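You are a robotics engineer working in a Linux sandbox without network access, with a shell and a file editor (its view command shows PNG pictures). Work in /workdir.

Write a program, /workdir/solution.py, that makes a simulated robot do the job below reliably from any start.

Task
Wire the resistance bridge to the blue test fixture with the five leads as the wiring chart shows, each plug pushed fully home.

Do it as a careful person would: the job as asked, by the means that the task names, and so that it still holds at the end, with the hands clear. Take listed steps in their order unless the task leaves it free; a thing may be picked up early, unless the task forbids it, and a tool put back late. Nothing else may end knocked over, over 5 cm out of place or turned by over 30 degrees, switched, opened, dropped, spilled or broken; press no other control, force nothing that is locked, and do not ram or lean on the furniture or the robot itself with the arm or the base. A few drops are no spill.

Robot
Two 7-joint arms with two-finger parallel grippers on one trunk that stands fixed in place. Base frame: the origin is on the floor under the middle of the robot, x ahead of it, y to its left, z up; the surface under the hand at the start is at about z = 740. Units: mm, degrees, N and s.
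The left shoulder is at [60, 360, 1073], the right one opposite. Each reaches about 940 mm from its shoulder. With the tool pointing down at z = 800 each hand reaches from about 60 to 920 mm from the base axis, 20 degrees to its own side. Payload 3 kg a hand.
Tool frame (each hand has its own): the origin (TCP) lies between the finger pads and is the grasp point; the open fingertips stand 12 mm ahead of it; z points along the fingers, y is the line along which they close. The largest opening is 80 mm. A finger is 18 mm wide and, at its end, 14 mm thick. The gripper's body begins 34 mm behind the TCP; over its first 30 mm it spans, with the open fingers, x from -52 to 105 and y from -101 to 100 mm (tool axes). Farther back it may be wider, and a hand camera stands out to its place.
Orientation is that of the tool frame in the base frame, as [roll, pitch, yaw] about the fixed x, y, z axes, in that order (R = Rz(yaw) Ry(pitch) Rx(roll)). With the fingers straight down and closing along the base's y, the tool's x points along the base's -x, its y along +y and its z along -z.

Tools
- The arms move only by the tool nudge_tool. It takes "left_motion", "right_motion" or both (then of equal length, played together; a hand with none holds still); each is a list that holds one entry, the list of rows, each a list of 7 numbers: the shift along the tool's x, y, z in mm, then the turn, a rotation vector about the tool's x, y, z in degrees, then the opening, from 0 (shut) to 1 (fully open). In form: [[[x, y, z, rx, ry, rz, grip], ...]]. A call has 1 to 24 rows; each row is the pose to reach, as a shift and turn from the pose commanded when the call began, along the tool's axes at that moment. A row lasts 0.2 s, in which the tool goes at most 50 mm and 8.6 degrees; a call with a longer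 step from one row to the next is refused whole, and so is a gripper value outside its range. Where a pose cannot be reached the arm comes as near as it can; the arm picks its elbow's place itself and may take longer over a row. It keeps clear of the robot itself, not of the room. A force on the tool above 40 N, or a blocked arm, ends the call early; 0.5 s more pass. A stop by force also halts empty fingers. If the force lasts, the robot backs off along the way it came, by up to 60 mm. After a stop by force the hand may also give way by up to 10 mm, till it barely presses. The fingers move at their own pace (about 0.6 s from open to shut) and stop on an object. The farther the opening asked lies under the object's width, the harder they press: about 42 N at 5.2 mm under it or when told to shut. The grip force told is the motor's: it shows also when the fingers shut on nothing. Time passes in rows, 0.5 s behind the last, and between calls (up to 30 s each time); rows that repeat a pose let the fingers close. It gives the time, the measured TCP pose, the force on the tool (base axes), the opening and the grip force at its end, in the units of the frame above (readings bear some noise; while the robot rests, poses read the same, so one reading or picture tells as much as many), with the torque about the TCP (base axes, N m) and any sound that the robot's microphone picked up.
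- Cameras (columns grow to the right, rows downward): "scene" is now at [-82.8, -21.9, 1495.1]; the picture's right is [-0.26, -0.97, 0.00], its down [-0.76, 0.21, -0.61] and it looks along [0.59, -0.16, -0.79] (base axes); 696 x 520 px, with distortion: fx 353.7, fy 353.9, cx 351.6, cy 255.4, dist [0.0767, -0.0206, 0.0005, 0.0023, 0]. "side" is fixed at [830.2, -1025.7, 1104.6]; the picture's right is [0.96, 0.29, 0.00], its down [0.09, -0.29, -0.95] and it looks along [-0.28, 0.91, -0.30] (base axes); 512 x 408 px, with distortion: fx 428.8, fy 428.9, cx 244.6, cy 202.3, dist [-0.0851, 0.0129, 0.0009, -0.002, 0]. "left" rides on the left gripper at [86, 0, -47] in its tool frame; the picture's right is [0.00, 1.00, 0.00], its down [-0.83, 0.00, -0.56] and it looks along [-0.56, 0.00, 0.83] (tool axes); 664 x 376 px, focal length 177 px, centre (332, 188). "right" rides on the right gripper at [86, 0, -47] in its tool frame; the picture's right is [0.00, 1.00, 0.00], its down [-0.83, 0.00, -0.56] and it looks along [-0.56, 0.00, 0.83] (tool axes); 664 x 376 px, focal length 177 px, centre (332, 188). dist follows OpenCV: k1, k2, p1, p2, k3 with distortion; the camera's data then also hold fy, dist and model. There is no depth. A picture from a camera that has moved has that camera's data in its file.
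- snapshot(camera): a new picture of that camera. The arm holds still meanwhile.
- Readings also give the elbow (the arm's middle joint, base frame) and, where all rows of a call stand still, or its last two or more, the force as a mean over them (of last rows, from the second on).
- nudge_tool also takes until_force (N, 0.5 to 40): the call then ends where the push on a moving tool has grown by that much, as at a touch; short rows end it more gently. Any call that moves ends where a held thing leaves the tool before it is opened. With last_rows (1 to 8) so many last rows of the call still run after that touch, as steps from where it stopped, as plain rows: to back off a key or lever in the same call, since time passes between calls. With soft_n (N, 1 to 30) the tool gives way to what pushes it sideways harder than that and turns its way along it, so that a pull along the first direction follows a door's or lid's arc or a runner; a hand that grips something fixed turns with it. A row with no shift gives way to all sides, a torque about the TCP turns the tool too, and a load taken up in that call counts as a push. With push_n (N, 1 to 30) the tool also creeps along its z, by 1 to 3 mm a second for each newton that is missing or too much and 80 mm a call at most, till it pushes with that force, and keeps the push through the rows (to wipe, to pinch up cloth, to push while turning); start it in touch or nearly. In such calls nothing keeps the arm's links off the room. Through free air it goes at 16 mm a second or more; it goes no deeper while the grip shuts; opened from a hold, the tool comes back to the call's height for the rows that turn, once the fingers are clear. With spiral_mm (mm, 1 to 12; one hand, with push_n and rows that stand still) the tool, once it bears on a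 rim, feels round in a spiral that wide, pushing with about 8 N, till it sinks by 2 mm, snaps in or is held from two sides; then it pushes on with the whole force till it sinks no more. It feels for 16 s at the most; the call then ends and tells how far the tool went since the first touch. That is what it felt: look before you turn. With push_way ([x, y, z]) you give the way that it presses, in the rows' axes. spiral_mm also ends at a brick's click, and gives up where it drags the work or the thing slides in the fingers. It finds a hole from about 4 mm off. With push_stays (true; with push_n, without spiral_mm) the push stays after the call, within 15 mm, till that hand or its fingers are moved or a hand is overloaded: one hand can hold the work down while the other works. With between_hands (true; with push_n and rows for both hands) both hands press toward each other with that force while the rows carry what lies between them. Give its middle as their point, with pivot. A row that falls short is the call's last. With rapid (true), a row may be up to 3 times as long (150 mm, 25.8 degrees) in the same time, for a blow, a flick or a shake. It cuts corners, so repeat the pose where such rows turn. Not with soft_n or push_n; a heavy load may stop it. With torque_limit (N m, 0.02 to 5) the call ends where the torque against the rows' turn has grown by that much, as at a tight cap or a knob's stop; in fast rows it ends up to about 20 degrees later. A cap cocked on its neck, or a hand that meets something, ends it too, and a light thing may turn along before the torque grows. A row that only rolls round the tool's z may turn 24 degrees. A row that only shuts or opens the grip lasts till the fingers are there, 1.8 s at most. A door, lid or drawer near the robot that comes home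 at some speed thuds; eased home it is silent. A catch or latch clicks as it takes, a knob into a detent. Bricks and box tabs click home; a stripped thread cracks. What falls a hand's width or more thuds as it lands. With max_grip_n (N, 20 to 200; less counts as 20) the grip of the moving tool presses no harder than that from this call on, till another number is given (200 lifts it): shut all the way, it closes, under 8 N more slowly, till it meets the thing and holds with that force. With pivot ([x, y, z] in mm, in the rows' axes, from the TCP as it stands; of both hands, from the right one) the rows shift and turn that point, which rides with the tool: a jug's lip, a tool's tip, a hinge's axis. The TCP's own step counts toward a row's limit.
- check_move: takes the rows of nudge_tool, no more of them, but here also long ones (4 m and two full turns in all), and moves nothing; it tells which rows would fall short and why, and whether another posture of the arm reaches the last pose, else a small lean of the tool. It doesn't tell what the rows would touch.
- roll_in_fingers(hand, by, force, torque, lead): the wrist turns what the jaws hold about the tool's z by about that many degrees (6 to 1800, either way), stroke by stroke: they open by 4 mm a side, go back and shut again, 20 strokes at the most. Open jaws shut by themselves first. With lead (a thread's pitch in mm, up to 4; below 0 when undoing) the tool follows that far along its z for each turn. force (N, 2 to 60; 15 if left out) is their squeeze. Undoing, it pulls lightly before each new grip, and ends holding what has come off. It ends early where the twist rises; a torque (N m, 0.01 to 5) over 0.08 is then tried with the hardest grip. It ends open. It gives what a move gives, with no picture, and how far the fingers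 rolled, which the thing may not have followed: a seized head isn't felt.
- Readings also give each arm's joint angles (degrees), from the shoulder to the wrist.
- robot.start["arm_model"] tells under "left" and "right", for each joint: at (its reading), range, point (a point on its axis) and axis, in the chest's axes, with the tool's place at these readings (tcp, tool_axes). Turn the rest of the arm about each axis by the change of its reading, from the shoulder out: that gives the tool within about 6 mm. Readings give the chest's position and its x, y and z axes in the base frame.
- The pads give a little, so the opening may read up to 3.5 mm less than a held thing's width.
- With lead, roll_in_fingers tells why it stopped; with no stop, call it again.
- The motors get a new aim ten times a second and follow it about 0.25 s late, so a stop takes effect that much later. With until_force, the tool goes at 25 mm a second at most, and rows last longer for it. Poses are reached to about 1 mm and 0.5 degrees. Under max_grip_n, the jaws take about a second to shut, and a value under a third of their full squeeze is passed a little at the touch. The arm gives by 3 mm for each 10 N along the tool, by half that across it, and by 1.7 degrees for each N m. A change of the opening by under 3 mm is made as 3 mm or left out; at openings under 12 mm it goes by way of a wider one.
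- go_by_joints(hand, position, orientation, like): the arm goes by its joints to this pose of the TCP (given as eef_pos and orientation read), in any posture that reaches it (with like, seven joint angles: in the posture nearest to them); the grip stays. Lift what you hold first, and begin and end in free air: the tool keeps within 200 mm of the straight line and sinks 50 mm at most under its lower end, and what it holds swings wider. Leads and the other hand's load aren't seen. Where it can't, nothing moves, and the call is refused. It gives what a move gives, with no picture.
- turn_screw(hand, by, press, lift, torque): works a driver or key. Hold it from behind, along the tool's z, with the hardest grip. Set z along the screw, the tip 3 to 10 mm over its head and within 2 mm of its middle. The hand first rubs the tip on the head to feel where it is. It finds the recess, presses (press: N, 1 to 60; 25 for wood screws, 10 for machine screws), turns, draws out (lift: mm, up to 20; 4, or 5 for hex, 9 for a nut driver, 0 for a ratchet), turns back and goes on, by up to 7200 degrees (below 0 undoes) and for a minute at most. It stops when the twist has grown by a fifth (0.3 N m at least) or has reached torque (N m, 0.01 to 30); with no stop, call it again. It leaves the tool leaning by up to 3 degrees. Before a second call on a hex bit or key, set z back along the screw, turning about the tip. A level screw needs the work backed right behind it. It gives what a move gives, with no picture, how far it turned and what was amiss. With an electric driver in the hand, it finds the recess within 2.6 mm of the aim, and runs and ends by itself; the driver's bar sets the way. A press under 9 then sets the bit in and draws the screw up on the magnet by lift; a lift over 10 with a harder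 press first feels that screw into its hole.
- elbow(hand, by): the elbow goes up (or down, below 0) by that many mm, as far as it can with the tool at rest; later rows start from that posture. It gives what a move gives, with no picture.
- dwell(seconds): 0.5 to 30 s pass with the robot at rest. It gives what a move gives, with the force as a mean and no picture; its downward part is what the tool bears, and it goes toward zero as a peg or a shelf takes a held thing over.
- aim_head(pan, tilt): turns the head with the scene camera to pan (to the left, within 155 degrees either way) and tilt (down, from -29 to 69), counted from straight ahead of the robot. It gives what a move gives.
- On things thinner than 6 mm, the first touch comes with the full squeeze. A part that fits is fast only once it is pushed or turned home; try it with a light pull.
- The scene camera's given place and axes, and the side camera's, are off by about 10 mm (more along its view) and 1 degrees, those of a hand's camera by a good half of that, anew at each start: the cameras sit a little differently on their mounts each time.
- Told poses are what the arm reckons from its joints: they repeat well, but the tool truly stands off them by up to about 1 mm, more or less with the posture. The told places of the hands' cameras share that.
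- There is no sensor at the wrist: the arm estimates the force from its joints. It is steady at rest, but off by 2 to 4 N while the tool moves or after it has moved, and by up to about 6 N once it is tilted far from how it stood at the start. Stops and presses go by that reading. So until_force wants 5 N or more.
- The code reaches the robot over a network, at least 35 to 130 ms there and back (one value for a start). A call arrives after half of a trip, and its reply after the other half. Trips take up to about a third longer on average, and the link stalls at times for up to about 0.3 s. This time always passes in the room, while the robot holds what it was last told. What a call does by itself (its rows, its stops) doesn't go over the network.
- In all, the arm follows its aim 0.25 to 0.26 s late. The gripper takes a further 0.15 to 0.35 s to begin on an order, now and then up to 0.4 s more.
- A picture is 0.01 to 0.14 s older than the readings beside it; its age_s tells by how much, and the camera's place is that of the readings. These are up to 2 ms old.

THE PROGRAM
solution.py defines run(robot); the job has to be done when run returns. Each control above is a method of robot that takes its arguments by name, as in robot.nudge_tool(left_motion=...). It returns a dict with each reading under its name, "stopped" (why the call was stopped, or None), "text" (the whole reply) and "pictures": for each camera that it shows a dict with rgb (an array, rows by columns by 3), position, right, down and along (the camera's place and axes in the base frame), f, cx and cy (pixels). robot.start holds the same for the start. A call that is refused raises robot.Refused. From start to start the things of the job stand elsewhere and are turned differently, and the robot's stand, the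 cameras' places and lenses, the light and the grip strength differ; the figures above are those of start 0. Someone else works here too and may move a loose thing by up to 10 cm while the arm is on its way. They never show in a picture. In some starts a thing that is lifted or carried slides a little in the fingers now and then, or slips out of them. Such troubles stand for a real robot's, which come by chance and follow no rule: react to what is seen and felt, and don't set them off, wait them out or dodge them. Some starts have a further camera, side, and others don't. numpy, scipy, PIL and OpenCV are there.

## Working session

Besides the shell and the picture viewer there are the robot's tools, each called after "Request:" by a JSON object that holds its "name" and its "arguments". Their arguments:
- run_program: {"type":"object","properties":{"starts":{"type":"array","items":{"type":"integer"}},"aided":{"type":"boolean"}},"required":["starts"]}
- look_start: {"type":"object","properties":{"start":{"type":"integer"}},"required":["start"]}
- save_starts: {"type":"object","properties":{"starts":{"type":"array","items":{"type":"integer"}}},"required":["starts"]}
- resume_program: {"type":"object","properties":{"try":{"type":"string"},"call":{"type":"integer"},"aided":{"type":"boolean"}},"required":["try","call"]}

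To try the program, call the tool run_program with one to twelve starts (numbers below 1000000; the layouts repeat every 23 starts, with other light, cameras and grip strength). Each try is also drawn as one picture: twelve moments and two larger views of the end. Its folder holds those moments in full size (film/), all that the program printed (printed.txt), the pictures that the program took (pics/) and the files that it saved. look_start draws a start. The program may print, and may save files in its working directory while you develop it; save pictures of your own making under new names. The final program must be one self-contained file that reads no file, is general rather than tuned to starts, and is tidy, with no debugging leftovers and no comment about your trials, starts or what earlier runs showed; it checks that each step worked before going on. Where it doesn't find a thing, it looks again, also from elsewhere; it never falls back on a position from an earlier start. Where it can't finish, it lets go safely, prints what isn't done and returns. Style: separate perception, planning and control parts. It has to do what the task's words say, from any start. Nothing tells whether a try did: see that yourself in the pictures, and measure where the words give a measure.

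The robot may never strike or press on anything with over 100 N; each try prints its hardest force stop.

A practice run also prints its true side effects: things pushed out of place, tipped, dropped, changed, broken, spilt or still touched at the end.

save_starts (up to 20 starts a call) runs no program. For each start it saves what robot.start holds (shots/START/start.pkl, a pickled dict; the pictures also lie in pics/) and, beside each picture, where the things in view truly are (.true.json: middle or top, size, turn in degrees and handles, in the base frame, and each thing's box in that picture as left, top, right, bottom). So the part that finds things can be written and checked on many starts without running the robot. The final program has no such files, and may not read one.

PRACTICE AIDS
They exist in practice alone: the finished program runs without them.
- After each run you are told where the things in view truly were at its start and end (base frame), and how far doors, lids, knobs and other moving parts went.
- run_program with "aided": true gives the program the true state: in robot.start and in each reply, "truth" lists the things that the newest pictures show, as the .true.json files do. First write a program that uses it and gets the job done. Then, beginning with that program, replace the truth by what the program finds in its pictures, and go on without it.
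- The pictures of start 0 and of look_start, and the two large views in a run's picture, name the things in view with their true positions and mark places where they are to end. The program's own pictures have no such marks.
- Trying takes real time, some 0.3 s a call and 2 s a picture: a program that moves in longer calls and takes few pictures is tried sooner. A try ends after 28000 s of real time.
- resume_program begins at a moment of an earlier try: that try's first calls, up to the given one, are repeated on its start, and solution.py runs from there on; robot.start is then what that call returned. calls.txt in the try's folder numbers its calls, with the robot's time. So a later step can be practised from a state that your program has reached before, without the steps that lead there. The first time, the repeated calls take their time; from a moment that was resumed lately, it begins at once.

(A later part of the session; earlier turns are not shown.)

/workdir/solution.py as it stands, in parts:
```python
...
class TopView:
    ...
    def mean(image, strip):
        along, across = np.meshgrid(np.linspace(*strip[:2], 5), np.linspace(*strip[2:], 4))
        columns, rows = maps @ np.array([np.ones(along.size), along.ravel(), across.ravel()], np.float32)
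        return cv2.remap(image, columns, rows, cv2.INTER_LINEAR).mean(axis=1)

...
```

Request:
{"name": "run_program", "arguments": {"starts": [281,282,283,284,285,286,287,288,289,290,291,292]}}

```text
start 281: the program ran to its end; ended at 1108 s after 682 calls; force stops 0; side effects: none; picture: runs/051_start281/film.png
truly, at the start (base frame, mm): blue test lead middle [585.0, -184.0, 742.0]; blue banana plug middle [397.0, -9.0, 746.0], turned 47.0 degrees; blue banana plug middle [773.0, -358.0, 746.0], turned 47.0 degrees; red test lead middle [631.0, -157.0, 742.0]; red banana plug middle [442.0, 16.0, 746.0], turned 47.0 degrees; red banana plug middle [820.0, -330.0, 746.0], turned 47.0 degrees; black test lead middle [584.0, -72.0, 742.0]; black banana plug middle [400.0, 107.0, 746.0], turned 46.0 degrees; black banana plug middle [767.0, -251.0, 746.0], turned 46.0 degrees; yellow test lead middle [619.0, -27.0, 743.0]; yellow banana plug middle [428.0, 143.0, 746.0], turned 47.0 degrees; yellow banana plug middle [831.0, -166.0, 747.0], turned 70.0 degrees; green test lead middle [697.0, -71.0, 742.0]; green banana plug middle [538.0, 130.0, 746.0], turned 38.0 degrees; green banana plug middle [857.0, -272.0, 746.0], turned 42.0 degrees; resistance bridge middle [679.0, 153.0, 792.0], turned -45.0 degrees
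truly, at the end (base frame, mm): blue test lead middle [609.0, -93.0, 760.0]; blue banana plug middle [647.0, 61.0, 780.0], turned -45.0 degrees; blue banana plug middle [777.0, -86.0, 780.0], turned 126.0 degrees; red test lead middle [575.0, -39.0, 756.0]; red banana plug middle [558.0, 150.0, 780.0], turned -45.0 degrees; red banana plug middle [753.0, -51.0, 780.0], turned 126.0 degrees; black test lead middle [633.0, -118.0, 756.0]; black banana plug middle [676.0, 32.0, 780.0], turned -45.0 degrees; black banana plug middle [802.0, -119.0, 780.0], turned 126.0 degrees; yellow test lead middle [570.0, 45.0, 774.0]; yellow banana plug middle [587.0, 120.0, 780.0], turned -45.0 degrees; yellow banana plug middle [729.0, -16.0, 780.0], turned 125.0 degrees; green test lead middle [640.0, -101.0, 760.0]; green banana plug middle [617.0, 91.0, 780.0], turned 135.0 degrees; green banana plug middle [827.0, -153.0, 780.0], turned -54.0 degrees; test fixture middle [848.0, -34.0, 785.0], turned -54.0 degrees
Setback with the blue lead to socket 4 of the bridge: the plug didn't go home

start 282: the program ran to its end; ended at 1179 s after 700 calls; force stops 0; side effects: none; picture: runs/051_start282/film.png
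truly, at the start (base frame, mm): blue test lead middle [492.0, -82.0, 742.0]; blue banana plug middle [296.0, 84.0, 746.0], turned 50.0 degrees; blue banana plug middle [687.0, -248.0, 746.0], turned 50.0 degrees; red test lead middle [524.0, -42.0, 742.0]; red banana plug middle [343.0, 140.0, 746.0], turned 45.0 degrees; red banana plug middle [705.0, -223.0, 746.0], turned 45.0 degrees; black test lead middle [619.0, -52.0, 743.0]; black banana plug middle [421.0, 111.0, 746.0], turned 51.0 degrees; black banana plug middle [820.0, -211.0, 746.0], turned 50.0 degrees; yellow test lead middle [571.0, 14.0, 742.0]; yellow banana plug middle [396.0, 193.0, 746.0], turned 59.0 degrees; yellow banana plug middle [713.0, -198.0, 746.0], turned 39.0 degrees; green test lead middle [594.0, 54.0, 742.0]; green banana plug middle [421.0, 243.0, 746.0], turned 43.0 degrees; green banana plug middle [768.0, -135.0, 746.0], turned 43.0 degrees; resistance bridge middle [608.0, 223.0, 792.0], turned -45.0 degrees
truly, at the end (base frame, mm): blue test lead middle [544.0, -13.0, 761.0]; blue banana plug middle [576.0, 132.0, 780.0], turned -45.0 degrees; blue banana plug middle [716.0, -17.0, 780.0], turned 135.0 degrees; red test lead middle [510.0, 27.0, 761.0]; red banana plug middle [487.0, 221.0, 780.0], turned -45.0 degrees; red banana plug middle [686.0, 12.0, 780.0], turned 135.0 degrees; black test lead middle [602.0, -62.0, 756.0]; black banana plug middle [606.0, 102.0, 780.0], turned -45.0 degrees; black banana plug middle [746.0, -47.0, 780.0], turned 136.0 degrees; yellow test lead middle [503.0, 19.0, 759.0]; yellow banana plug middle [517.0, 192.0, 780.0], turned 136.0 degrees; yellow banana plug middle [656.0, 42.0, 780.0], turned 135.0 degrees; green test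 lead middle [585.0, -36.0, 758.0]; green banana plug middle [546.0, 161.0, 780.0], turned -45.0 degrees; green banana plug middle [775.0, -77.0, 780.0], turned 135.0 degrees; test fixture middle [778.0, 44.0, 785.0], turned -45.0 degrees

start 283: the program ran to its end; ended at 1089 s after 630 calls; force stops 0; side effects: none; picture: runs/051_start283/film.png
truly, at the start (base frame, mm): blue test lead middle [516.0, -267.0, 742.0]; blue banana plug middle [339.0, -81.0, 746.0], turned 44.0 degrees; blue banana plug middle [692.0, -454.0, 746.0], turned 44.0 degrees; red test lead middle [586.0, -228.0, 743.0]; red banana plug middle [389.0, -65.0, 746.0], turned 51.0 degrees; red banana plug middle [786.0, -387.0, 746.0], turned 49.0 degrees; black test lead middle [511.0, -151.0, 742.0]; black banana plug middle [327.0, 24.0, 746.0], turned 46.0 degrees; black banana plug middle [643.0, -361.0, 746.0], turned 14.0 degrees; yellow test lead middle [567.0, -136.0, 742.0]; yellow banana plug middle [377.0, 37.0, 746.0], turned 48.0 degrees; yellow banana plug middle [757.0, -308.0, 746.0], turned 48.0 degrees; green test lead middle [614.0, -98.0, 742.0]; green banana plug middle [430.0, 80.0, 746.0], turned 46.0 degrees; green banana plug middle [797.0, -277.0, 746.0], turned 46.0 degrees; resistance bridge middle [608.0, 82.0, 792.0], turned -45.0 degrees
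truly, at the end (base frame, mm): blue test lead middle [538.0, -154.0, 762.0]; blue banana plug middle [576.0, -10.0, 780.0], turned -45.0 degrees; blue banana plug middle [708.0, -158.0, 780.0], turned 135.0 degrees; red test lead middle [505.0, -116.0, 763.0]; red banana plug middle [487.0, 79.0, 780.0], turned -45.0 degrees; red banana plug middle [678.0, -128.0, 780.0], turned 135.0 degrees; black test lead middle [570.0, -195.0, 757.0]; black banana plug middle [606.0, -39.0, 780.0], turned -45.0 degrees; black banana plug middle [737.0, -188.0, 780.0], turned 135.0 degrees; yellow test lead middle [502.0, -124.0, 758.0]; yellow banana plug middle [517.0, 50.0, 780.0], turned 136.0 degrees; yellow banana plug middle [648.0, -99.0, 780.0], turned 135.0 degrees; green test lead middle [578.0, -172.0, 756.0]; green banana plug middle [547.0, 21.0, 780.0], turned -45.0 degrees; green banana plug middle [767.0, -218.0, 780.0], turned 135.0 degrees; test fixture middle [770.0, -97.0, 785.0], turned -45.0 degrees

start 284: the program ran to its end; ended at 1494 s after 928 calls; force stops 0; side effects: none; picture: runs/051_start284/film.png
truly, at the start (base frame, mm): blue test lead middle [588.0, -228.0, 742.0]; blue banana plug middle [402.0, -51.0, 746.0], turned 46.0 degrees; blue banana plug middle [773.0, -406.0, 746.0], turned 46.0 degrees; red test lead middle [590.0, -166.0, 742.0]; red banana plug middle [408.0, 15.0, 746.0], turned 45.0 degrees; red banana plug middle [772.0, -347.0, 746.0], turned 45.0 degrees; black test lead middle [688.0, -233.0, 745.0]; black banana plug middle [514.0, -55.0, 746.0], turned 35.0 degrees; black banana plug middle [905.0, -364.0, 746.0], turned 59.0 degrees; yellow test lead middle [612.0, -143.0, 742.0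]; yellow banana plug middle [434.0, 41.0, 746.0], turned 47.0 degrees; yellow banana plug middle [794.0, -322.0, 746.0], turned 54.0 degrees; green test lead middle [678.0, -106.0, 742.0]; green banana plug middle [503.0, 81.0, 746.0], turned 43.0 degrees; green banana plug middle [853.0, -293.0, 746.0], turned 43.0 degrees; resistance bridge middle [679.0, 82.0, 792.0], turned -45.0 degrees
truly, at the end (base frame, mm): blue test lead middle [605.0, -158.0, 758.0]; blue banana plug middle [646.0, -9.0, 780.0], turned -45.0 degrees; blue banana plug middle [777.0, -169.0, 780.0], turned 135.0 degrees; red test lead middle [582.0, -121.0, 762.0]; red banana plug middle [558.0, 80.0, 780.0], turned -45.0 degrees; red banana plug middle [747.0, -139.0, 780.0], turned 135.0 degrees; black test lead middle [655.0, -211.0, 761.0]; black banana plug middle [677.0, -38.0, 780.0], turned 135.0 degrees; black banana plug middle [806.0, -199.0, 780.0], turned -45.0 degrees; yellow test lead middle [559.0, -117.0, 757.0]; yellow banana plug middle [588.0, 51.0, 780.0], turned -45.0 degrees; yellow banana plug middle [717.0, -109.0, 780.0], turned 135.0 degrees; green test lead middle [648.0, -174.0, 756.0]; green banana plug middle [617.0, 21.0, 780.0], turned -45.0 degrees; green banana plug middle [836.0, -228.0, 780.0], turned 136.0 degrees; test fixture middle [838.0, -107.0, 785.0], turned -45.0 degrees
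Setback with the black lead to socket 5 of the bridge: the fingers stop short of the table
Setback with the black lead to socket 5 of the bridge: the fingers stop short of the table
Setback with the black lead to socket 5 of the bridge: the fingers stop short of the table
Setback with the yellow lead to socket 1 of the fixture: the fingers stop short of the table

start 285: the program ran to its end; ended at 1318 s after 800 calls; force stops 0; side effects: none; picture: runs/051_start285/film.png
truly, at the start (base frame, mm): blue test lead middle [565.0, -228.0, 742.0]; blue banana plug middle [380.0, -50.0, 746.0], turned 46.0 degrees; blue banana plug middle [750.0, -406.0, 746.0], turned 46.0 degrees; red test lead middle [570.0, -166.0, 742.0]; red banana plug middle [394.0, 21.0, 746.0], turned 43.0 degrees; red banana plug middle [746.0, -352.0, 746.0], turned 43.0 degrees; black test lead middle [712.0, -186.0, 742.0]; black banana plug middle [599.0, 42.0, 746.0], turned 28.0 degrees; black banana plug middle [846.0, -402.0, 746.0], turned 30.0 degrees; yellow test lead middle [609.0, -125.0, 743.0]; yellow banana plug middle [424.0, 52.0, 746.0], turned 47.0 degrees; yellow banana plug middle [798.0, -298.0, 747.0], turned 51.0 degrees; green test lead middle [657.0, -86.0, 743.0]; green banana plug middle [481.0, 98.0, 747.0], turned 41.0 degrees; green banana plug middle [825.0, -278.0, 747.0], turned 34.0 degrees; resistance bridge middle [679.0, 82.0, 792.0], turned -45.0 degrees
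truly, at the end (base frame, mm): blue test lead middle [607.0, -167.0, 759.0]; blue banana plug middle [646.0, -10.0, 780.0], turned -45.0 degrees; blue banana plug middle [774.0, -164.0, 780.0], turned 127.0 degrees; red test lead middle [569.0, -110.0, 759.0]; red banana plug middle [558.0, 80.0, 780.0], turned -45.0 degrees; red banana plug middle [748.0, -130.0, 780.0], turned 127.0 degrees; black test lead middle [642.0, -205.0, 755.0]; black banana plug middle [677.0, -39.0, 780.0], turned -45.0 degrees; black banana plug middle [799.0, -197.0, 780.0], turned 127.0 degrees; yellow test lead middle [570.0, -119.0, 756.0]; yellow banana plug middle [587.0, 49.0, 780.0], turned -45.0 degrees; yellow banana plug middle [723.0, -96.0, 780.0], turned 127.0 degrees; green test lead middle [634.0, -174.0, 759.0]; green banana plug middle [617.0, 20.0, 780.0], turned -45.0 degrees; green banana plug middle [824.0, -231.0, 780.0], turned 127.0 degrees; test fixture middle [844.0, -111.0, 785.0], turned -53.0 degrees
Setback with the green lead to socket 5 of the fixture: the lead is caught, or has slipped

start 286: the program ran to its end; ended at 1198 s after 714 calls; force stops 0; side effects: none; picture: runs/051_start286/film.png
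truly, at the start (base frame, mm): blue test lead middle [557.0, -288.0, 742.0]; blue banana plug middle [377.0, -106.0, 746.0], turned 45.0 degrees; blue banana plug middle [738.0, -470.0, 746.0], turned 45.0 degrees; red test lead middle [658.0, -244.0, 743.0]; red banana plug middle [444.0, -109.0, 747.0], turned 73.0 degrees; red banana plug middle [856.0, -407.0, 746.0], turned 53.0 degrees; black test lead middle [587.0, -214.0, 742.0]; black banana plug middle [419.0, -24.0, 746.0], turned 48.0 degrees; black banana plug middle [774.0, -386.0, 746.0], turned 50.0 degrees; yellow test lead middle [608.0, -161.0, 742.0]; yellow banana plug middle [428.0, 21.0, 746.0], turned 44.0 degrees; yellow banana plug middle [806.0, -321.0, 746.0], turned 61.0 degrees; green test lead middle [693.0, -150.0, 742.0]; green banana plug middle [505.0, 25.0, 746.0], turned 47.0 degrees; green banana plug middle [880.0, -324.0, 746.0], turned 47.0 degrees; resistance bridge middle [643.0, 47.0, 792.0], turned -45.0 degrees
truly, at the end (base frame, mm): blue test lead middle [570.0, -186.0, 761.0]; blue banana plug middle [612.0, -45.0, 780.0], turned -45.0 degrees; blue banana plug middle [742.0, -200.0, 780.0], turned 134.0 degrees; red test lead middle [543.0, -152.0, 763.0]; red banana plug middle [523.0, 45.0, 780.0], turned -45.0 degrees; red banana plug middle [713.0, -170.0, 780.0], turned 134.0 degrees; black test lead middle [612.0, -238.0, 755.0]; black banana plug middle [642.0, -74.0, 780.0], turned -45.0 degrees; black banana plug middle [772.0, -230.0, 780.0], turned 135.0 degrees; yellow test lead middle [533.0, -160.0, 757.0]; yellow banana plug middle [552.0, 14.0, 780.0], turned -45.0 degrees; yellow banana plug middle [683.0, -141.0, 780.0], turned 135.0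 degrees; green test lead middle [609.0, -204.0, 757.0]; green banana plug middle [581.0, -15.0, 780.0], turned -45.0 degrees; green banana plug middle [802.0, -260.0, 780.0], turned 135.0 degrees; test fixture middle [805.0, -139.0, 785.0], turned -45.0 degrees

start 287: the program ran to its end; ended at 1228 s after 734 calls; force stops 0; side effects: none; picture: runs/051_start287/film.png
truly, at the start (base frame, mm): blue test lead middle [554.0, -144.0, 742.0]; blue banana plug middle [386.0, 50.0, 746.0], turned 41.0 degrees; blue banana plug middle [722.0, -338.0, 746.0], turned 41.0 degrees; red test lead middle [592.0, -104.0, 742.0]; red banana plug middle [413.0, 80.0, 746.0], turned 44.0 degrees; red banana plug middle [771.0, -287.0, 746.0], turned 44.0 degrees; black test lead middle [595.0, -54.0, 742.0]; black banana plug middle [415.0, 128.0, 746.0], turned 45.0 degrees; black banana plug middle [775.0, -237.0, 746.0], turned 45.0 degrees; yellow test lead middle [634.0, -40.0, 742.0]; yellow banana plug middle [452.0, 140.0, 746.0], turned 45.0 degrees; yellow banana plug middle [817.0, -220.0, 746.0], turned 45.0 degrees; green test lead middle [671.0, -19.0, 742.0]; green banana plug middle [490.0, 163.0, 746.0], turned 45.0 degrees; green banana plug middle [850.0, -202.0, 746.0], turned 45.0 degrees; resistance bridge middle [679.0, 153.0, 792.0], turned -45.0 degrees
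truly, at the end (base frame, mm): blue test lead middle [618.0, -81.0, 763.0]; blue banana plug middle [650.0, 62.0, 780.0], turned -44.0 degrees; blue banana plug middle [800.0, -94.0, 780.0], turned 126.0 degrees; red test lead middle [592.0, -44.0, 763.0]; red banana plug middle [560.0, 149.0, 780.0], turned -44.0 degrees; red banana plug middle [776.0, -60.0, 780.0], turned 125.0 degrees; black test lead middle [649.0, -123.0, 757.0]; black banana plug middle [681.0, 33.0, 780.0], turned -44.0 degrees; black banana plug middle [825.0, -128.0, 780.0], turned 126.0 degrees; yellow test lead middle [590.0, -50.0, 756.0]; yellow banana plug middle [590.0, 120.0, 780.0], turned -44.0 degrees; yellow banana plug middle [752.0, -25.0, 780.0], turned 126.0 degrees; green test lead middle [654.0, -103.0, 757.0]; green banana plug middle [620.0, 91.0, 780.0], turned -44.0 degrees; green banana plug middle [849.0, -162.0, 780.0], turned 126.0 degrees; resistance bridge middle [681.0, 154.0, 792.0], turned -44.0 degrees

start 288: the program ran to its end; ended at 1094 s after 680 calls; force stops 0; side effects: none; picture: runs/051_start288/film.png
truly, at the start (base frame, mm): blue test lead middle [516.0, -168.0, 742.0]; blue banana plug middle [333.0, 12.0, 746.0], turned 46.0 degrees; blue banana plug middle [699.0, -348.0, 746.0], turned 46.0 degrees; red test lead middle [524.0, -112.0, 742.0]; red banana plug middle [343.0, 69.0, 746.0], turned 45.0 degrees; red banana plug middle [705.0, -294.0, 746.0], turned 45.0 degrees; black test lead middle [592.0, -125.0, 742.0]; black banana plug middle [414.0, 59.0, 746.0], turned 44.0 degrees; black banana plug middle [771.0, -309.0, 746.0], turned 44.0 degrees; yellow test lead middle [560.0, -54.0, 742.0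]; yellow banana plug middle [379.0, 127.0, 746.0], turned 45.0 degrees; yellow banana plug middle [741.0, -236.0, 746.0], turned 45.0 degrees; green test lead middle [637.0, -20.0, 742.0]; green banana plug middle [437.0, 140.0, 746.0], turned 51.0 degrees; green banana plug middle [837.0, -181.0, 746.0], turned 51.0 degrees; resistance bridge middle [608.0, 153.0, 792.0], turned -45.0 degrees
truly, at the end (base frame, mm): blue test lead middle [574.0, -80.0, 761.0]; blue banana plug middle [586.0, 63.0, 780.0], turned -42.0 degrees; blue banana plug middle [743.0, -60.0, 780.0], turned 136.0 degrees; red test lead middle [538.0, -40.0, 762.0]; red banana plug middle [493.0, 147.0, 780.0], turned -41.0 degrees; red banana plug middle [713.0, -31.0, 780.0], turned 136.0 degrees; black test lead middle [618.0, -125.0, 755.0]; black banana plug middle [618.0, 35.0, 780.0], turned -42.0 degrees; black banana plug middle [773.0, -90.0, 780.0], turned 136.0 degrees; yellow test lead middle [544.0, -50.0, 758.0]; yellow banana plug middle [525.0, 119.0, 780.0], turned -42.0 degrees; yellow banana plug middle [683.0, -2.0, 780.0], turned 136.0 degrees; green test lead middle [598.0, -89.0, 763.0]; green banana plug middle [555.0, 90.0, 780.0], turned -41.0 degrees; green banana plug middle [802.0, -120.0, 780.0], turned 135.0 degrees; resistance bridge middle [614.0, 156.0, 792.0], turned -42.0 degrees
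Setback with the black lead to socket 4 of the fixture: the fingers shut on nothing

start 289: the program ran to its end; ended at 1676 s after 1045 calls; force stops 0; side effects: none; picture: runs/051_start289/film.png
truly, at the start (base frame, mm): blue test lead middle [485.0, -138.0, 742.0]; blue banana plug middle [309.0, 49.0, 746.0], turned 43.0 degrees; blue banana plug middle [661.0, -324.0, 746.0], turned 43.0 degrees; red test lead middle [518.0, -111.0, 742.0]; red banana plug middle [340.0, 74.0, 746.0], turned 44.0 degrees; red banana plug middle [696.0, -295.0, 746.0], turned 44.0 degrees; black test lead middle [554.0, -93.0, 742.0]; black banana plug middle [377.0, 93.0, 746.0], turned 44.0 degrees; black banana plug middle [732.0, -278.0, 746.0], turned 44.0 degrees; yellow test lead middle [578.0, -59.0, 742.0]; yellow banana plug middle [396.0, 123.0, 746.0], turned 45.0 degrees; yellow banana plug middle [759.0, -240.0, 746.0], turned 45.0 degrees; green test lead middle [671.0, -21.0, 742.0]; green banana plug middle [472.0, 141.0, 746.0], turned 51.0 degrees; green banana plug middle [869.0, -184.0, 746.0], turned 51.0 degrees; resistance bridge middle [608.0, 153.0, 792.0], turned -45.0 degrees
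truly, at the end (base frame, mm): blue test lead middle [585.0, -87.0, 754.0]; blue banana plug middle [585.0, 66.0, 780.0], turned -44.0 degrees; blue banana plug middle [757.0, -69.0, 780.0], turned 133.0 degrees; red test lead middle [533.0, -29.0, 763.0]; red banana plug middle [494.0, 153.0, 780.0], turned -43.0 degrees; red banana plug middle [728.0, -38.0, 780.0], turned 133.0 degrees; black test lead middle [604.0, -113.0, 756.0]; black banana plug middle [615.0, 38.0, 780.0], turned -44.0 degrees; black banana plug middle [785.0, -100.0, 780.0], turned 133.0 degrees; yellow test lead middle [551.0, -51.0, 758.0]; yellow banana plug middle [524.0, 125.0, 780.0], turned 138.0 degrees; yellow banana plug middle [700.0, -7.0, 780.0], turned 133.0 degrees; green test lead middle [613.0, -94.0, 758.0]; green banana plug middle [555.0, 96.0, 780.0], turned -44.0 degrees; green banana plug middle [813.0, -131.0, 780.0], turned 133.0 degrees; resistance bridge middle [615.0, 159.0, 792.0], turned -44.0 degrees
Setback with the green lead to socket 3 of the bridge: the lead is caught, or has slipped
Setback with the green lead to socket 3 of the bridge: the lead is caught, or has slipped
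Setback with the green lead to socket 3 of the bridge: the lead is caught, or has slipped
Setback with the green lead to socket 5 of the fixture: there is no way to take it just now
Setback with the green lead to socket 5 of the fixture: the fingers stop short of the table
Setback with the yellow lead to socket 1 of the fixture: the plug didn't go home
Setback with the red lead to socket 1 of the bridge: the plug didn't go home

start 290: the program ran to its end; ended at 1271 s after 783 calls; force stops 0; side effects: none; picture: runs/051_start290/film.png
truly, at the start (base frame, mm): blue test lead middle [633.0, -318.0, 743.0]; blue banana plug middle [415.0, -194.0, 746.0], turned 75.0 degrees; blue banana plug middle [826.0, -487.0, 746.0], turned 47.0 degrees; red test lead middle [559.0, -273.0, 742.0]; red banana plug middle [395.0, -76.0, 746.0], turned 42.0 degrees; red banana plug middle [724.0, -470.0, 746.0], turned 40.0 degrees; black test lead middle [658.0, -274.0, 742.0]; black banana plug middle [472.0, -97.0, 746.0], turned 46.0 degrees; black banana plug middle [843.0, -451.0, 746.0], turned 46.0 degrees; yellow test lead middle [616.0, -187.0, 742.0]; yellow banana plug middle [441.0, 1.0, 746.0], turned 43.0 degrees; yellow banana plug middle [791.0, -375.0, 746.0], turned 43.0 degrees; green test lead middle [660.0, -148.0, 742.0]; green banana plug middle [470.0, 24.0, 746.0], turned 48.0 degrees; green banana plug middle [850.0, -321.0, 746.0], turned 48.0 degrees; resistance bridge middle [679.0, 11.0, 792.0], turned -45.0 degrees
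truly, at the end (base frame, mm): blue test lead middle [633.0, -246.0, 756.0]; blue banana plug middle [648.0, -80.0, 780.0], turned -45.0 degrees; blue banana plug middle [802.0, -234.0, 780.0], turned 130.0 degrees; red test lead middle [612.0, -187.0, 760.0]; red banana plug middle [558.0, 9.0, 780.0], turned -45.0 degrees; red banana plug middle [774.0, -202.0, 780.0], turned 130.0 degrees; black test lead middle [664.0, -278.0, 754.0]; black banana plug middle [677.0, -110.0, 780.0], turned -45.0 degrees; black banana plug middle [829.0, -267.0, 780.0], turned 130.0 degrees; yellow test lead middle [573.0, -181.0, 755.0]; yellow banana plug middle [587.0, -21.0, 780.0], turned -45.0 degrees; yellow banana plug middle [747.0, -170.0, 780.0], turned 130.0 degrees; green test lead middle [666.0, -247.0, 757.0]; green banana plug middle [617.0, -51.0, 780.0], turned -45.0 degrees; green banana plug middle [855.0, -299.0, 780.0], turned 130.0 degrees; resistance bridge middle [679.0, 11.0, 792.0], turned -45.0 degrees
Setback with the red lead to socket 2 of the fixture: the plug didn't go home

start 291: the program ran to its end; ended at 1397 s after 842 calls; force stops 0; side effects: none; picture: runs/051_start291/film.png
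truly, at the start (base frame, mm): blue test lead middle [520.0, -241.0, 742.0]; blue banana plug middle [345.0, -54.0, 746.0], turned 43.0 degrees; blue banana plug middle [695.0, -429.0, 746.0], turned 43.0 degrees; red test lead middle [600.0, -265.0, 742.0]; red banana plug middle [418.0, -84.0, 746.0], turned 45.0 degrees; red banana plug middle [781.0, -446.0, 746.0], turned 45.0 degrees; black test lead middle [682.0, -223.0, 743.0]; black banana plug middle [472.0, -82.0, 747.0], turned 47.0 degrees; black banana plug middle [897.0, -357.0, 747.0], turned 50.0 degrees; yellow test lead middle [583.0, -171.0, 742.0]; yellow banana plug middle [402.0, 11.0, 746.0], turned 45.0 degrees; yellow banana plug middle [758.0, -358.0, 746.0], turned 40.0 degrees; green test lead middle [622.0, -133.0, 743.0]; green banana plug middle [448.0, 54.0, 746.0], turned 45.0 degrees; green banana plug middle [768.0, -342.0, 746.0], turned 32.0 degrees; resistance bridge middle [643.0, 47.0, 792.0], turned -45.0 degrees
truly, at the end (base frame, mm): blue test lead middle [603.0, -181.0, 762.0]; blue banana plug middle [623.0, -42.0, 780.0], turned -42.0 degrees; blue banana plug middle [786.0, -176.0, 780.0], turned 133.0 degrees; red test lead middle [571.0, -146.0, 763.0]; red banana plug middle [529.0, 42.0, 780.0], turned -41.0 degrees; red banana plug middle [757.0, -145.0, 780.0], turned 133.0 degrees; black test lead middle [651.0, -236.0, 755.0]; black banana plug middle [655.0, -70.0, 780.0], turned -42.0 degrees; black banana plug middle [814.0, -207.0, 780.0], turned 133.0 degrees; yellow test lead middle [563.0, -146.0, 755.0]; yellow banana plug middle [561.0, 14.0, 780.0], turned -41.0 degrees; yellow banana plug middle [729.0, -114.0, 780.0], turned 133.0 degrees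; green test lead middle [641.0, -200.0, 758.0]; green banana plug middle [592.0, -14.0, 780.0], turned -41.0 degrees; green banana plug middle [842.0, -238.0, 780.0], turned 133.0 degrees; resistance bridge middle [650.0, 52.0, 792.0], turned -41.0 degrees
Setback with the black lead to socket 5 of the bridge: the fingers stop short of the table
Setback with the black lead to socket 5 of the bridge: the fingers stop short of the table
Setback with the yellow lead to socket 1 of the fixture: the fingers shut on nothing
Setback with the yellow lead to socket 1 of the fixture: the plug didn't go home

start 292: the program ran to its end; ended at 1136 s after 694 calls; force stops 0; side effects: none; picture: runs/051_start292/film.png
truly, at the start (base frame, mm): blue test lead middle [511.0, -222.0, 742.0]; blue banana plug middle [328.0, -43.0, 746.0], turned 46.0 degrees; blue banana plug middle [695.0, -402.0, 746.0], turned 46.0 degrees; red test lead middle [559.0, -219.0, 742.0]; red banana plug middle [378.0, -37.0, 746.0], turned 45.0 degrees; red banana plug middle [741.0, -400.0, 746.0], turned 45.0 degrees; black test lead middle [592.0, -197.0, 742.0]; black banana plug middle [406.0, -20.0, 746.0], turned 46.0 degrees; black banana plug middle [777.0, -374.0, 746.0], turned 46.0 degrees; yellow test lead middle [621.0, -169.0, 742.0]; yellow banana plug middle [440.0, 13.0, 746.0], turned 45.0 degrees; yellow banana plug middle [801.0, -352.0, 746.0], turned 45.0 degrees; green test lead middle [666.0, -142.0, 742.0]; green banana plug middle [496.0, 50.0, 746.0], turned 42.0 degrees; green banana plug middle [837.0, -333.0, 746.0], turned 42.0 degrees; resistance bridge middle [643.0, 47.0, 792.0], turned -45.0 degrees
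truly, at the end (base frame, mm): blue test lead middle [575.0, -190.0, 761.0]; blue banana plug middle [611.0, -45.0, 780.0], turned -45.0 degrees; blue banana plug middle [751.0, -208.0, 780.0], turned 131.0 degrees; red test lead middle [543.0, -153.0, 761.0]; red banana plug middle [522.0, 44.0, 780.0], turned -45.0 degrees; red banana plug middle [723.0, -177.0, 780.0], turned 131.0 degrees; black test lead middle [609.0, -235.0, 759.0]; black banana plug middle [641.0, -75.0, 780.0], turned -45.0 degrees; black banana plug middle [779.0, -240.0, 780.0], turned 131.0 degrees; yellow test lead middle [544.0, -164.0, 758.0]; yellow banana plug middle [552.0, 14.0, 780.0], turned 136.0 degrees; yellow banana plug middle [695.0, -145.0, 780.0], turned 131.0 degrees; green test lead middle [613.0, -209.0, 755.0]; green banana plug middle [582.0, -15.0, 780.0], turned -45.0 degrees; green banana plug middle [806.0, -272.0, 780.0], turned 131.0 degrees; test fixture middle [816.0, -151.0, 785.0], turned -49.0 degrees
```

```bash
cd /workdir && cmp solution.py final_051.py && cmp solution.py runs/051_start292/solution.py && echo "file = tested file"; python - <<'E'
import numpy as np,cv2,glob
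# bridge: red yellow green blue black ; fixture: yellow red blue black green
D={281:"558 150 587 120 617 91 647 61 676 32  729 -16 753 -51 777 -86 802 -119 827 -153",
282:"487 221 517 192 546 161 576 132 606 102  656 42 686 12 716 -17 746 -47 775 -77",
283:"487 79 517 50 547 21 576 -10 606 -39  648 -99 678 -128 708 -158 737 -188 767 -218",
284:"558 80 588 51 617 21 646 -9 677 -38  717 -109 747 -139 777 -169 806 -199 836 -228",
285:"558 80 587 49 617 20 646 -10 677 -39  723 -96 748 -130 774 -164 799 -197 824 -231",
286:"523 45 552 14 581 -15 612 -45 642 -74  683 -141 713 -170 742 -200 772 -230 802 -260",
287:"560 149 590 120 620 91 650 62 681 33  752 -25 776 -60 800 -94 825 -128 849 -162",
288:"493 147 525 119 555 90 586 63 618 35  683 -2 713 -31 743 -60 773 -90 802 -120",
289:"494 153 524 125 555 96 585 66 615 38  700 -7 728 -38 757 -69 785 -100 813 -131",
290:"558 9 587 -21 617 -51 648 -80 677 -110  747 -170 774 -202 802 -234 829 -267 855 -299",
291:"529 42 561 14 592 -14 623 -42 655 -70  729 -114 757 -145 786 -176 814 -207 842 -238",
292:"522 44 552 14 582 -15 611 -45 641 -75  695 -145 723 -177 751 -208 779 -240 806 -272"}
for s,t in D.items():
    P=np.array(t.split(),float).reshape(2,5,2); o=[]
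    for p in P:
        u,_,v=np.linalg.svd(p-p.mean(0)); o.append('off-line %.1f pitch %.1f-%.1f'%(np.abs((p-p.mean(0))@v[1]).max(),*[f(np.linalg.norm(np.diff(p,axis=0),axis=1)) for f in (min,max)]))
    print(s,o)
ims=[]
for s in D:
    f=sorted(glob.glob(f'runs/051_start{s}/pics/*_right.png'),key=lambda f:int(f.split('/')[-1][:-10]))
    for g in (f[-1],f[-3]):
        im=cv2.imread(g)[::-1,::-1][110:290,202:462].copy(); cv2.putText(im,str(s),(3,14),0,.5,(0,255,255),1); ims.append(im)
cv2.imwrite('v/a.png',np.vstack([np.hstack(ims[i:i+6]) for i in range(0,24,6)]))
E
grep -n "log(\|open(\|pickle\|truth" solution.py | grep -v "np.log"; grep -niE "#.*(start [0-9]|trial|run [0-9]|earlier)" solution.py; head -24 solution.py
```

```text
file = tested file
281 ['off-line 0.5 pitch 41.0-42.4', 'off-line 1.1 pitch 41.4-42.4']
282 ['off-line 0.7 pitch 41.7-42.4', 'off-line 0.4 pitch 41.7-42.4']
283 ['off-line 0.8 pitch 41.7-42.4', 'off-line 0.4 pitch 41.7-42.4']
284 ['off-line 0.8 pitch 41.7-42.4', 'off-line 0.5 pitch 41.7-42.4']
285 ['off-line 0.7 pitch 41.7-42.4', 'off-line 0.3 pitch 41.4-42.8']
286 ['off-line 0.8 pitch 41.0-43.1', 'off-line 0.5 pitch 41.7-42.4']
287 ['off-line 0.3 pitch 41.7-42.4', 'off-line 0.4 pitch 41.6-42.4']
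288 ['off-line 0.9 pitch 41.1-42.5', 'off-line 0.6 pitch 41.7-42.4']
289 ['off-line 0.6 pitch 41.0-42.4', 'off-line 0.3 pitch 41.8-42.4']
290 ['off-line 0.7 pitch 41.7-42.4', 'off-line 0.7 pitch 41.2-42.6']
291 ['off-line 0.3 pitch 41.8-42.5', 'off-line 0.3 pitch 41.8-42.4']
292 ['off-line 0.6 pitch 41.7-42.4', 'off-line 0.4 pitch 41.8-42.5']
"""Wires the resistance bridge to the test fixture as the wiring chart shows.

The right hand does the work with its own camera.  It measures both rows of
sockets, reads the chart and feels how high the table is.  Then, for one plug
after another, it looks over the table, frees the plug if it is hemmed in,
feels it into its socket and pushes till it snaps home.  Last, it checks both
panels by eye.

Lengths are in mm, angles in degrees, and places in the robot's base frame.
"""
import itertools
from contextlib import suppress
from dataclasses import dataclass, field, replace
from functools import partial

import cv2
import numpy as np
from scipy import ndimage
from scipy.optimize import least_squares
from scipy.spatial import cKDTree
from scipy.spatial.transform import Rotation


# =============================================================================
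```

View /workdir/v/a.png

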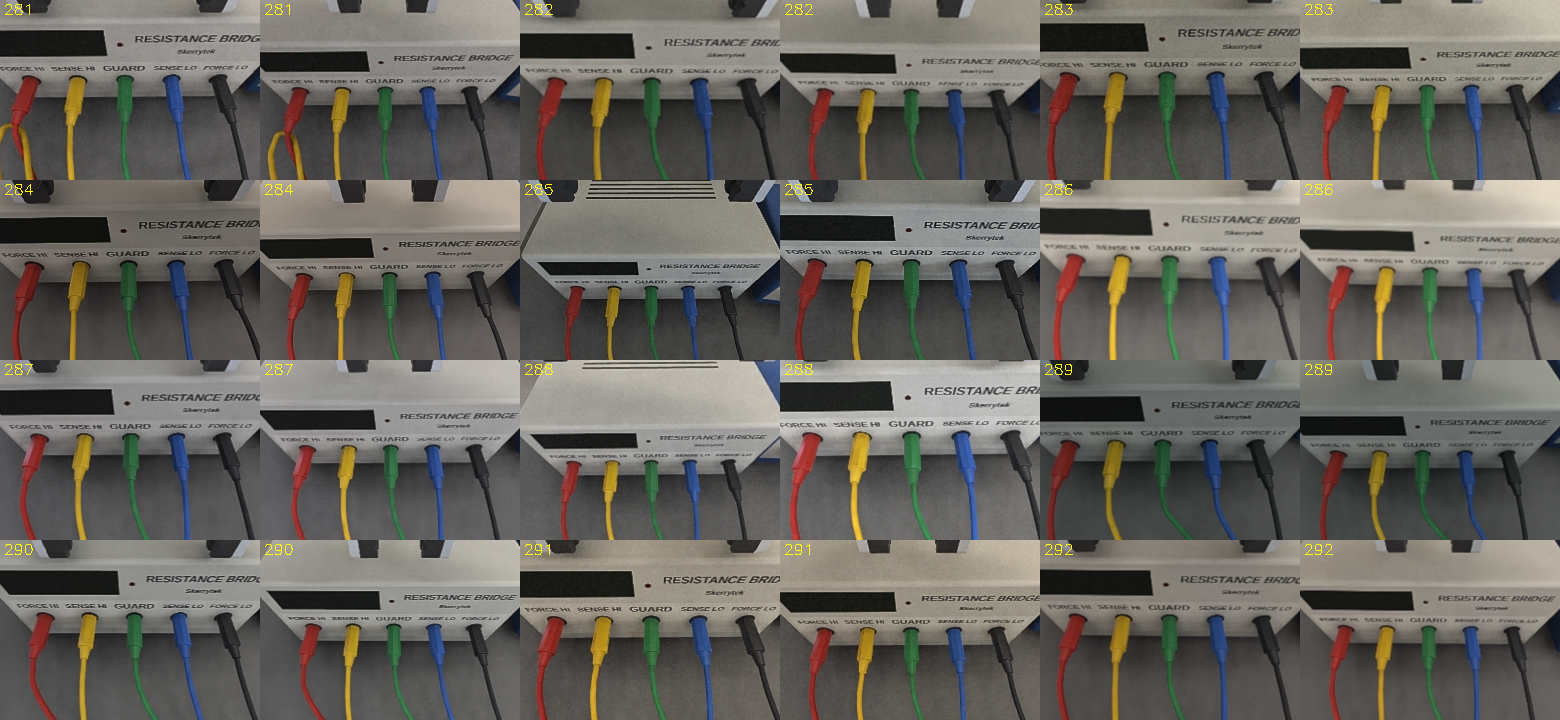

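View /workdir/runs/051_start281/film.png

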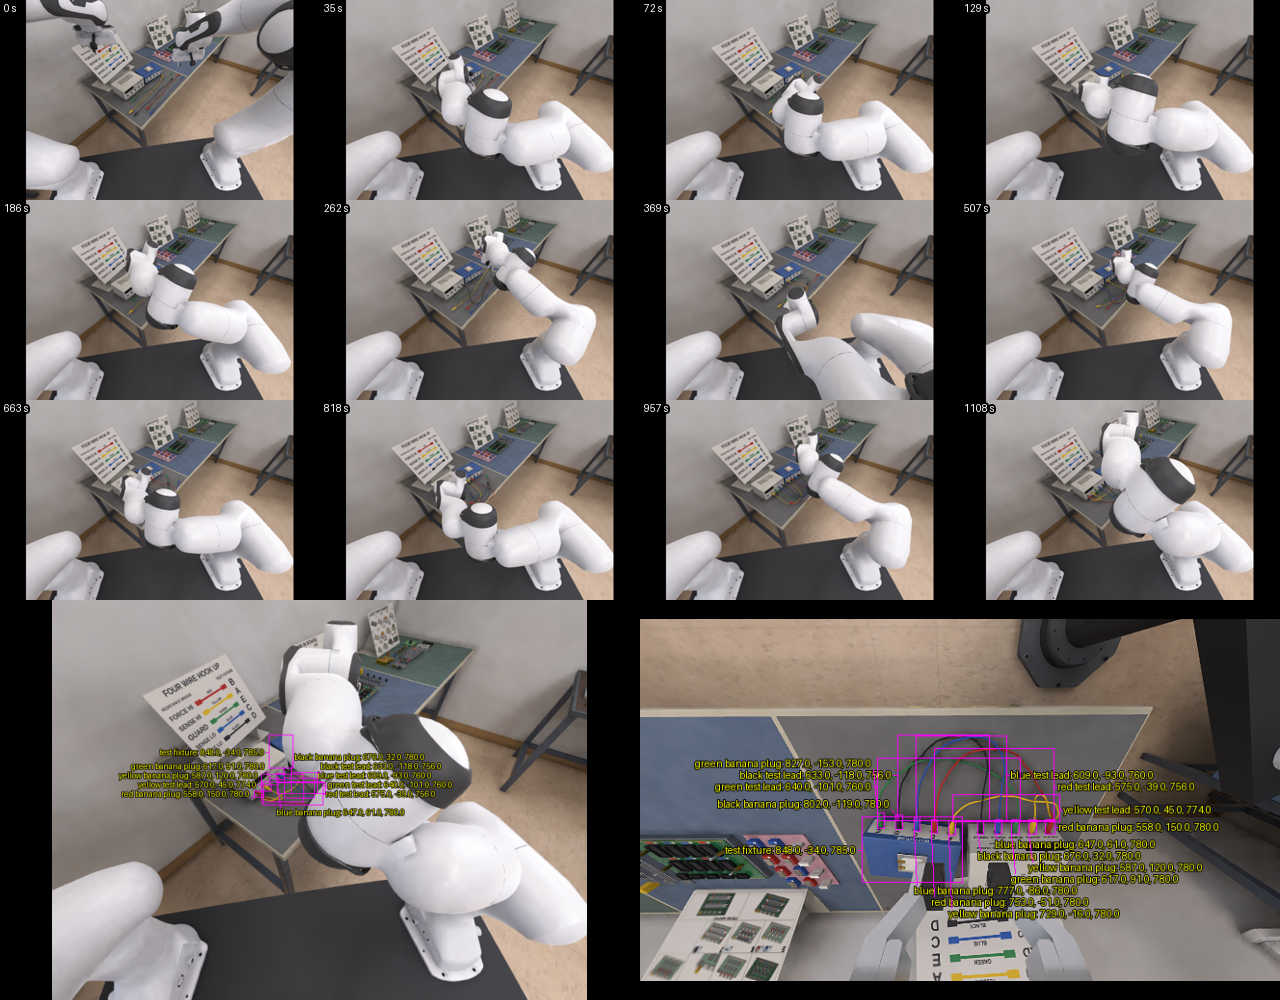

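```bash
cd /workdir && python - <<'E'
import numpy as np,cv2,glob
ims=[]
for s in range(281,293):
    f=sorted(glob.glob(f'runs/051_start{s}/pics/*_right.png'),key=lambda f:int(f.split('/')[-1][:-10]))
    def blue(g):
        i=cv2.imread(g)[90:250,232:432].astype(int); return ((i[...,0]-i[...,2])>35).mean()
    g=[g for g in f[-8:] if blue(g)>0.15][-2:][0]
    im=cv2.resize(cv2.imread(g)[::-1,::-1][120:290,202:462],None,fx=1.4,fy=1.4); cv2.putText(im,str(s),(3,14),0,.5,(0,255,255),1); ims.append(im)
cv2.imwrite('v/a.png',np.vstack([np.hstack(ims[i:i+4]) for i in range(0,12,4)]))
E
cmp solution.py final_051.py && echo ok
```

```text
ok
```

View /workdir/v/a.png

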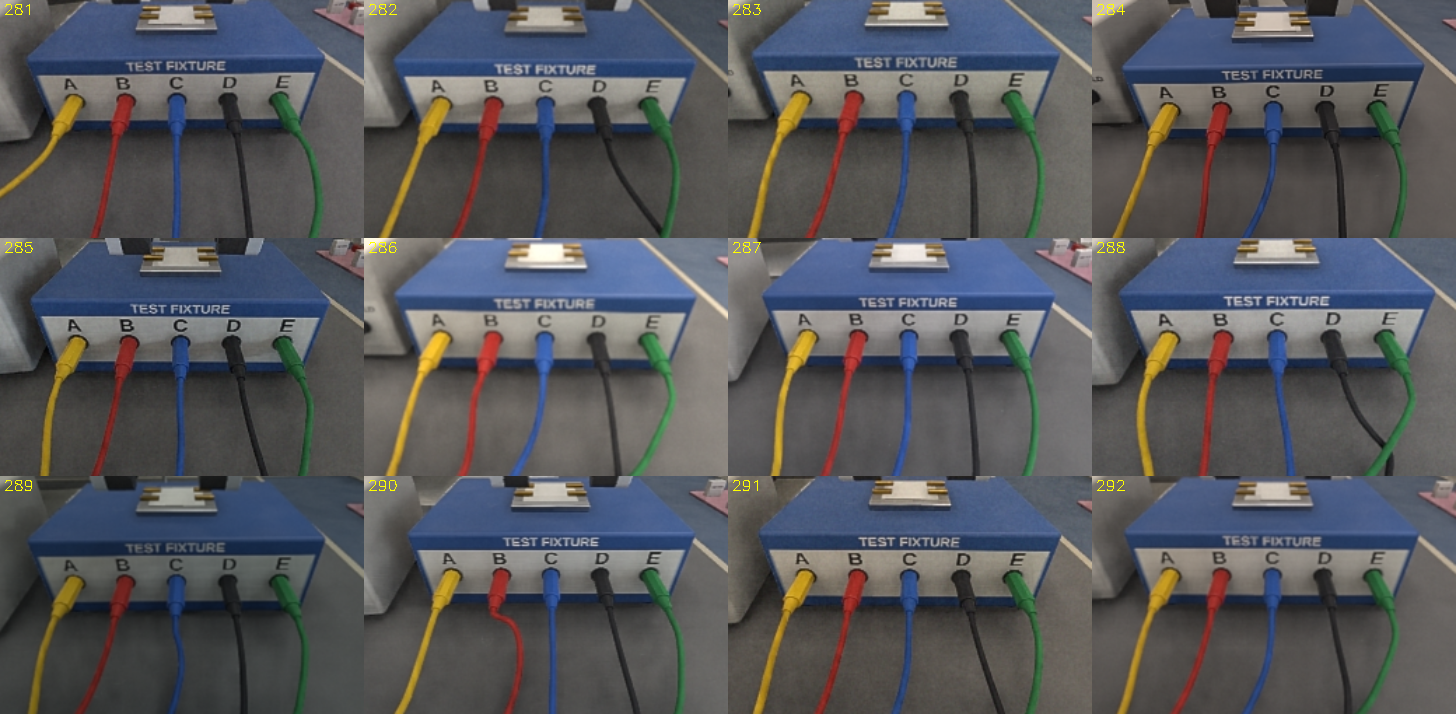

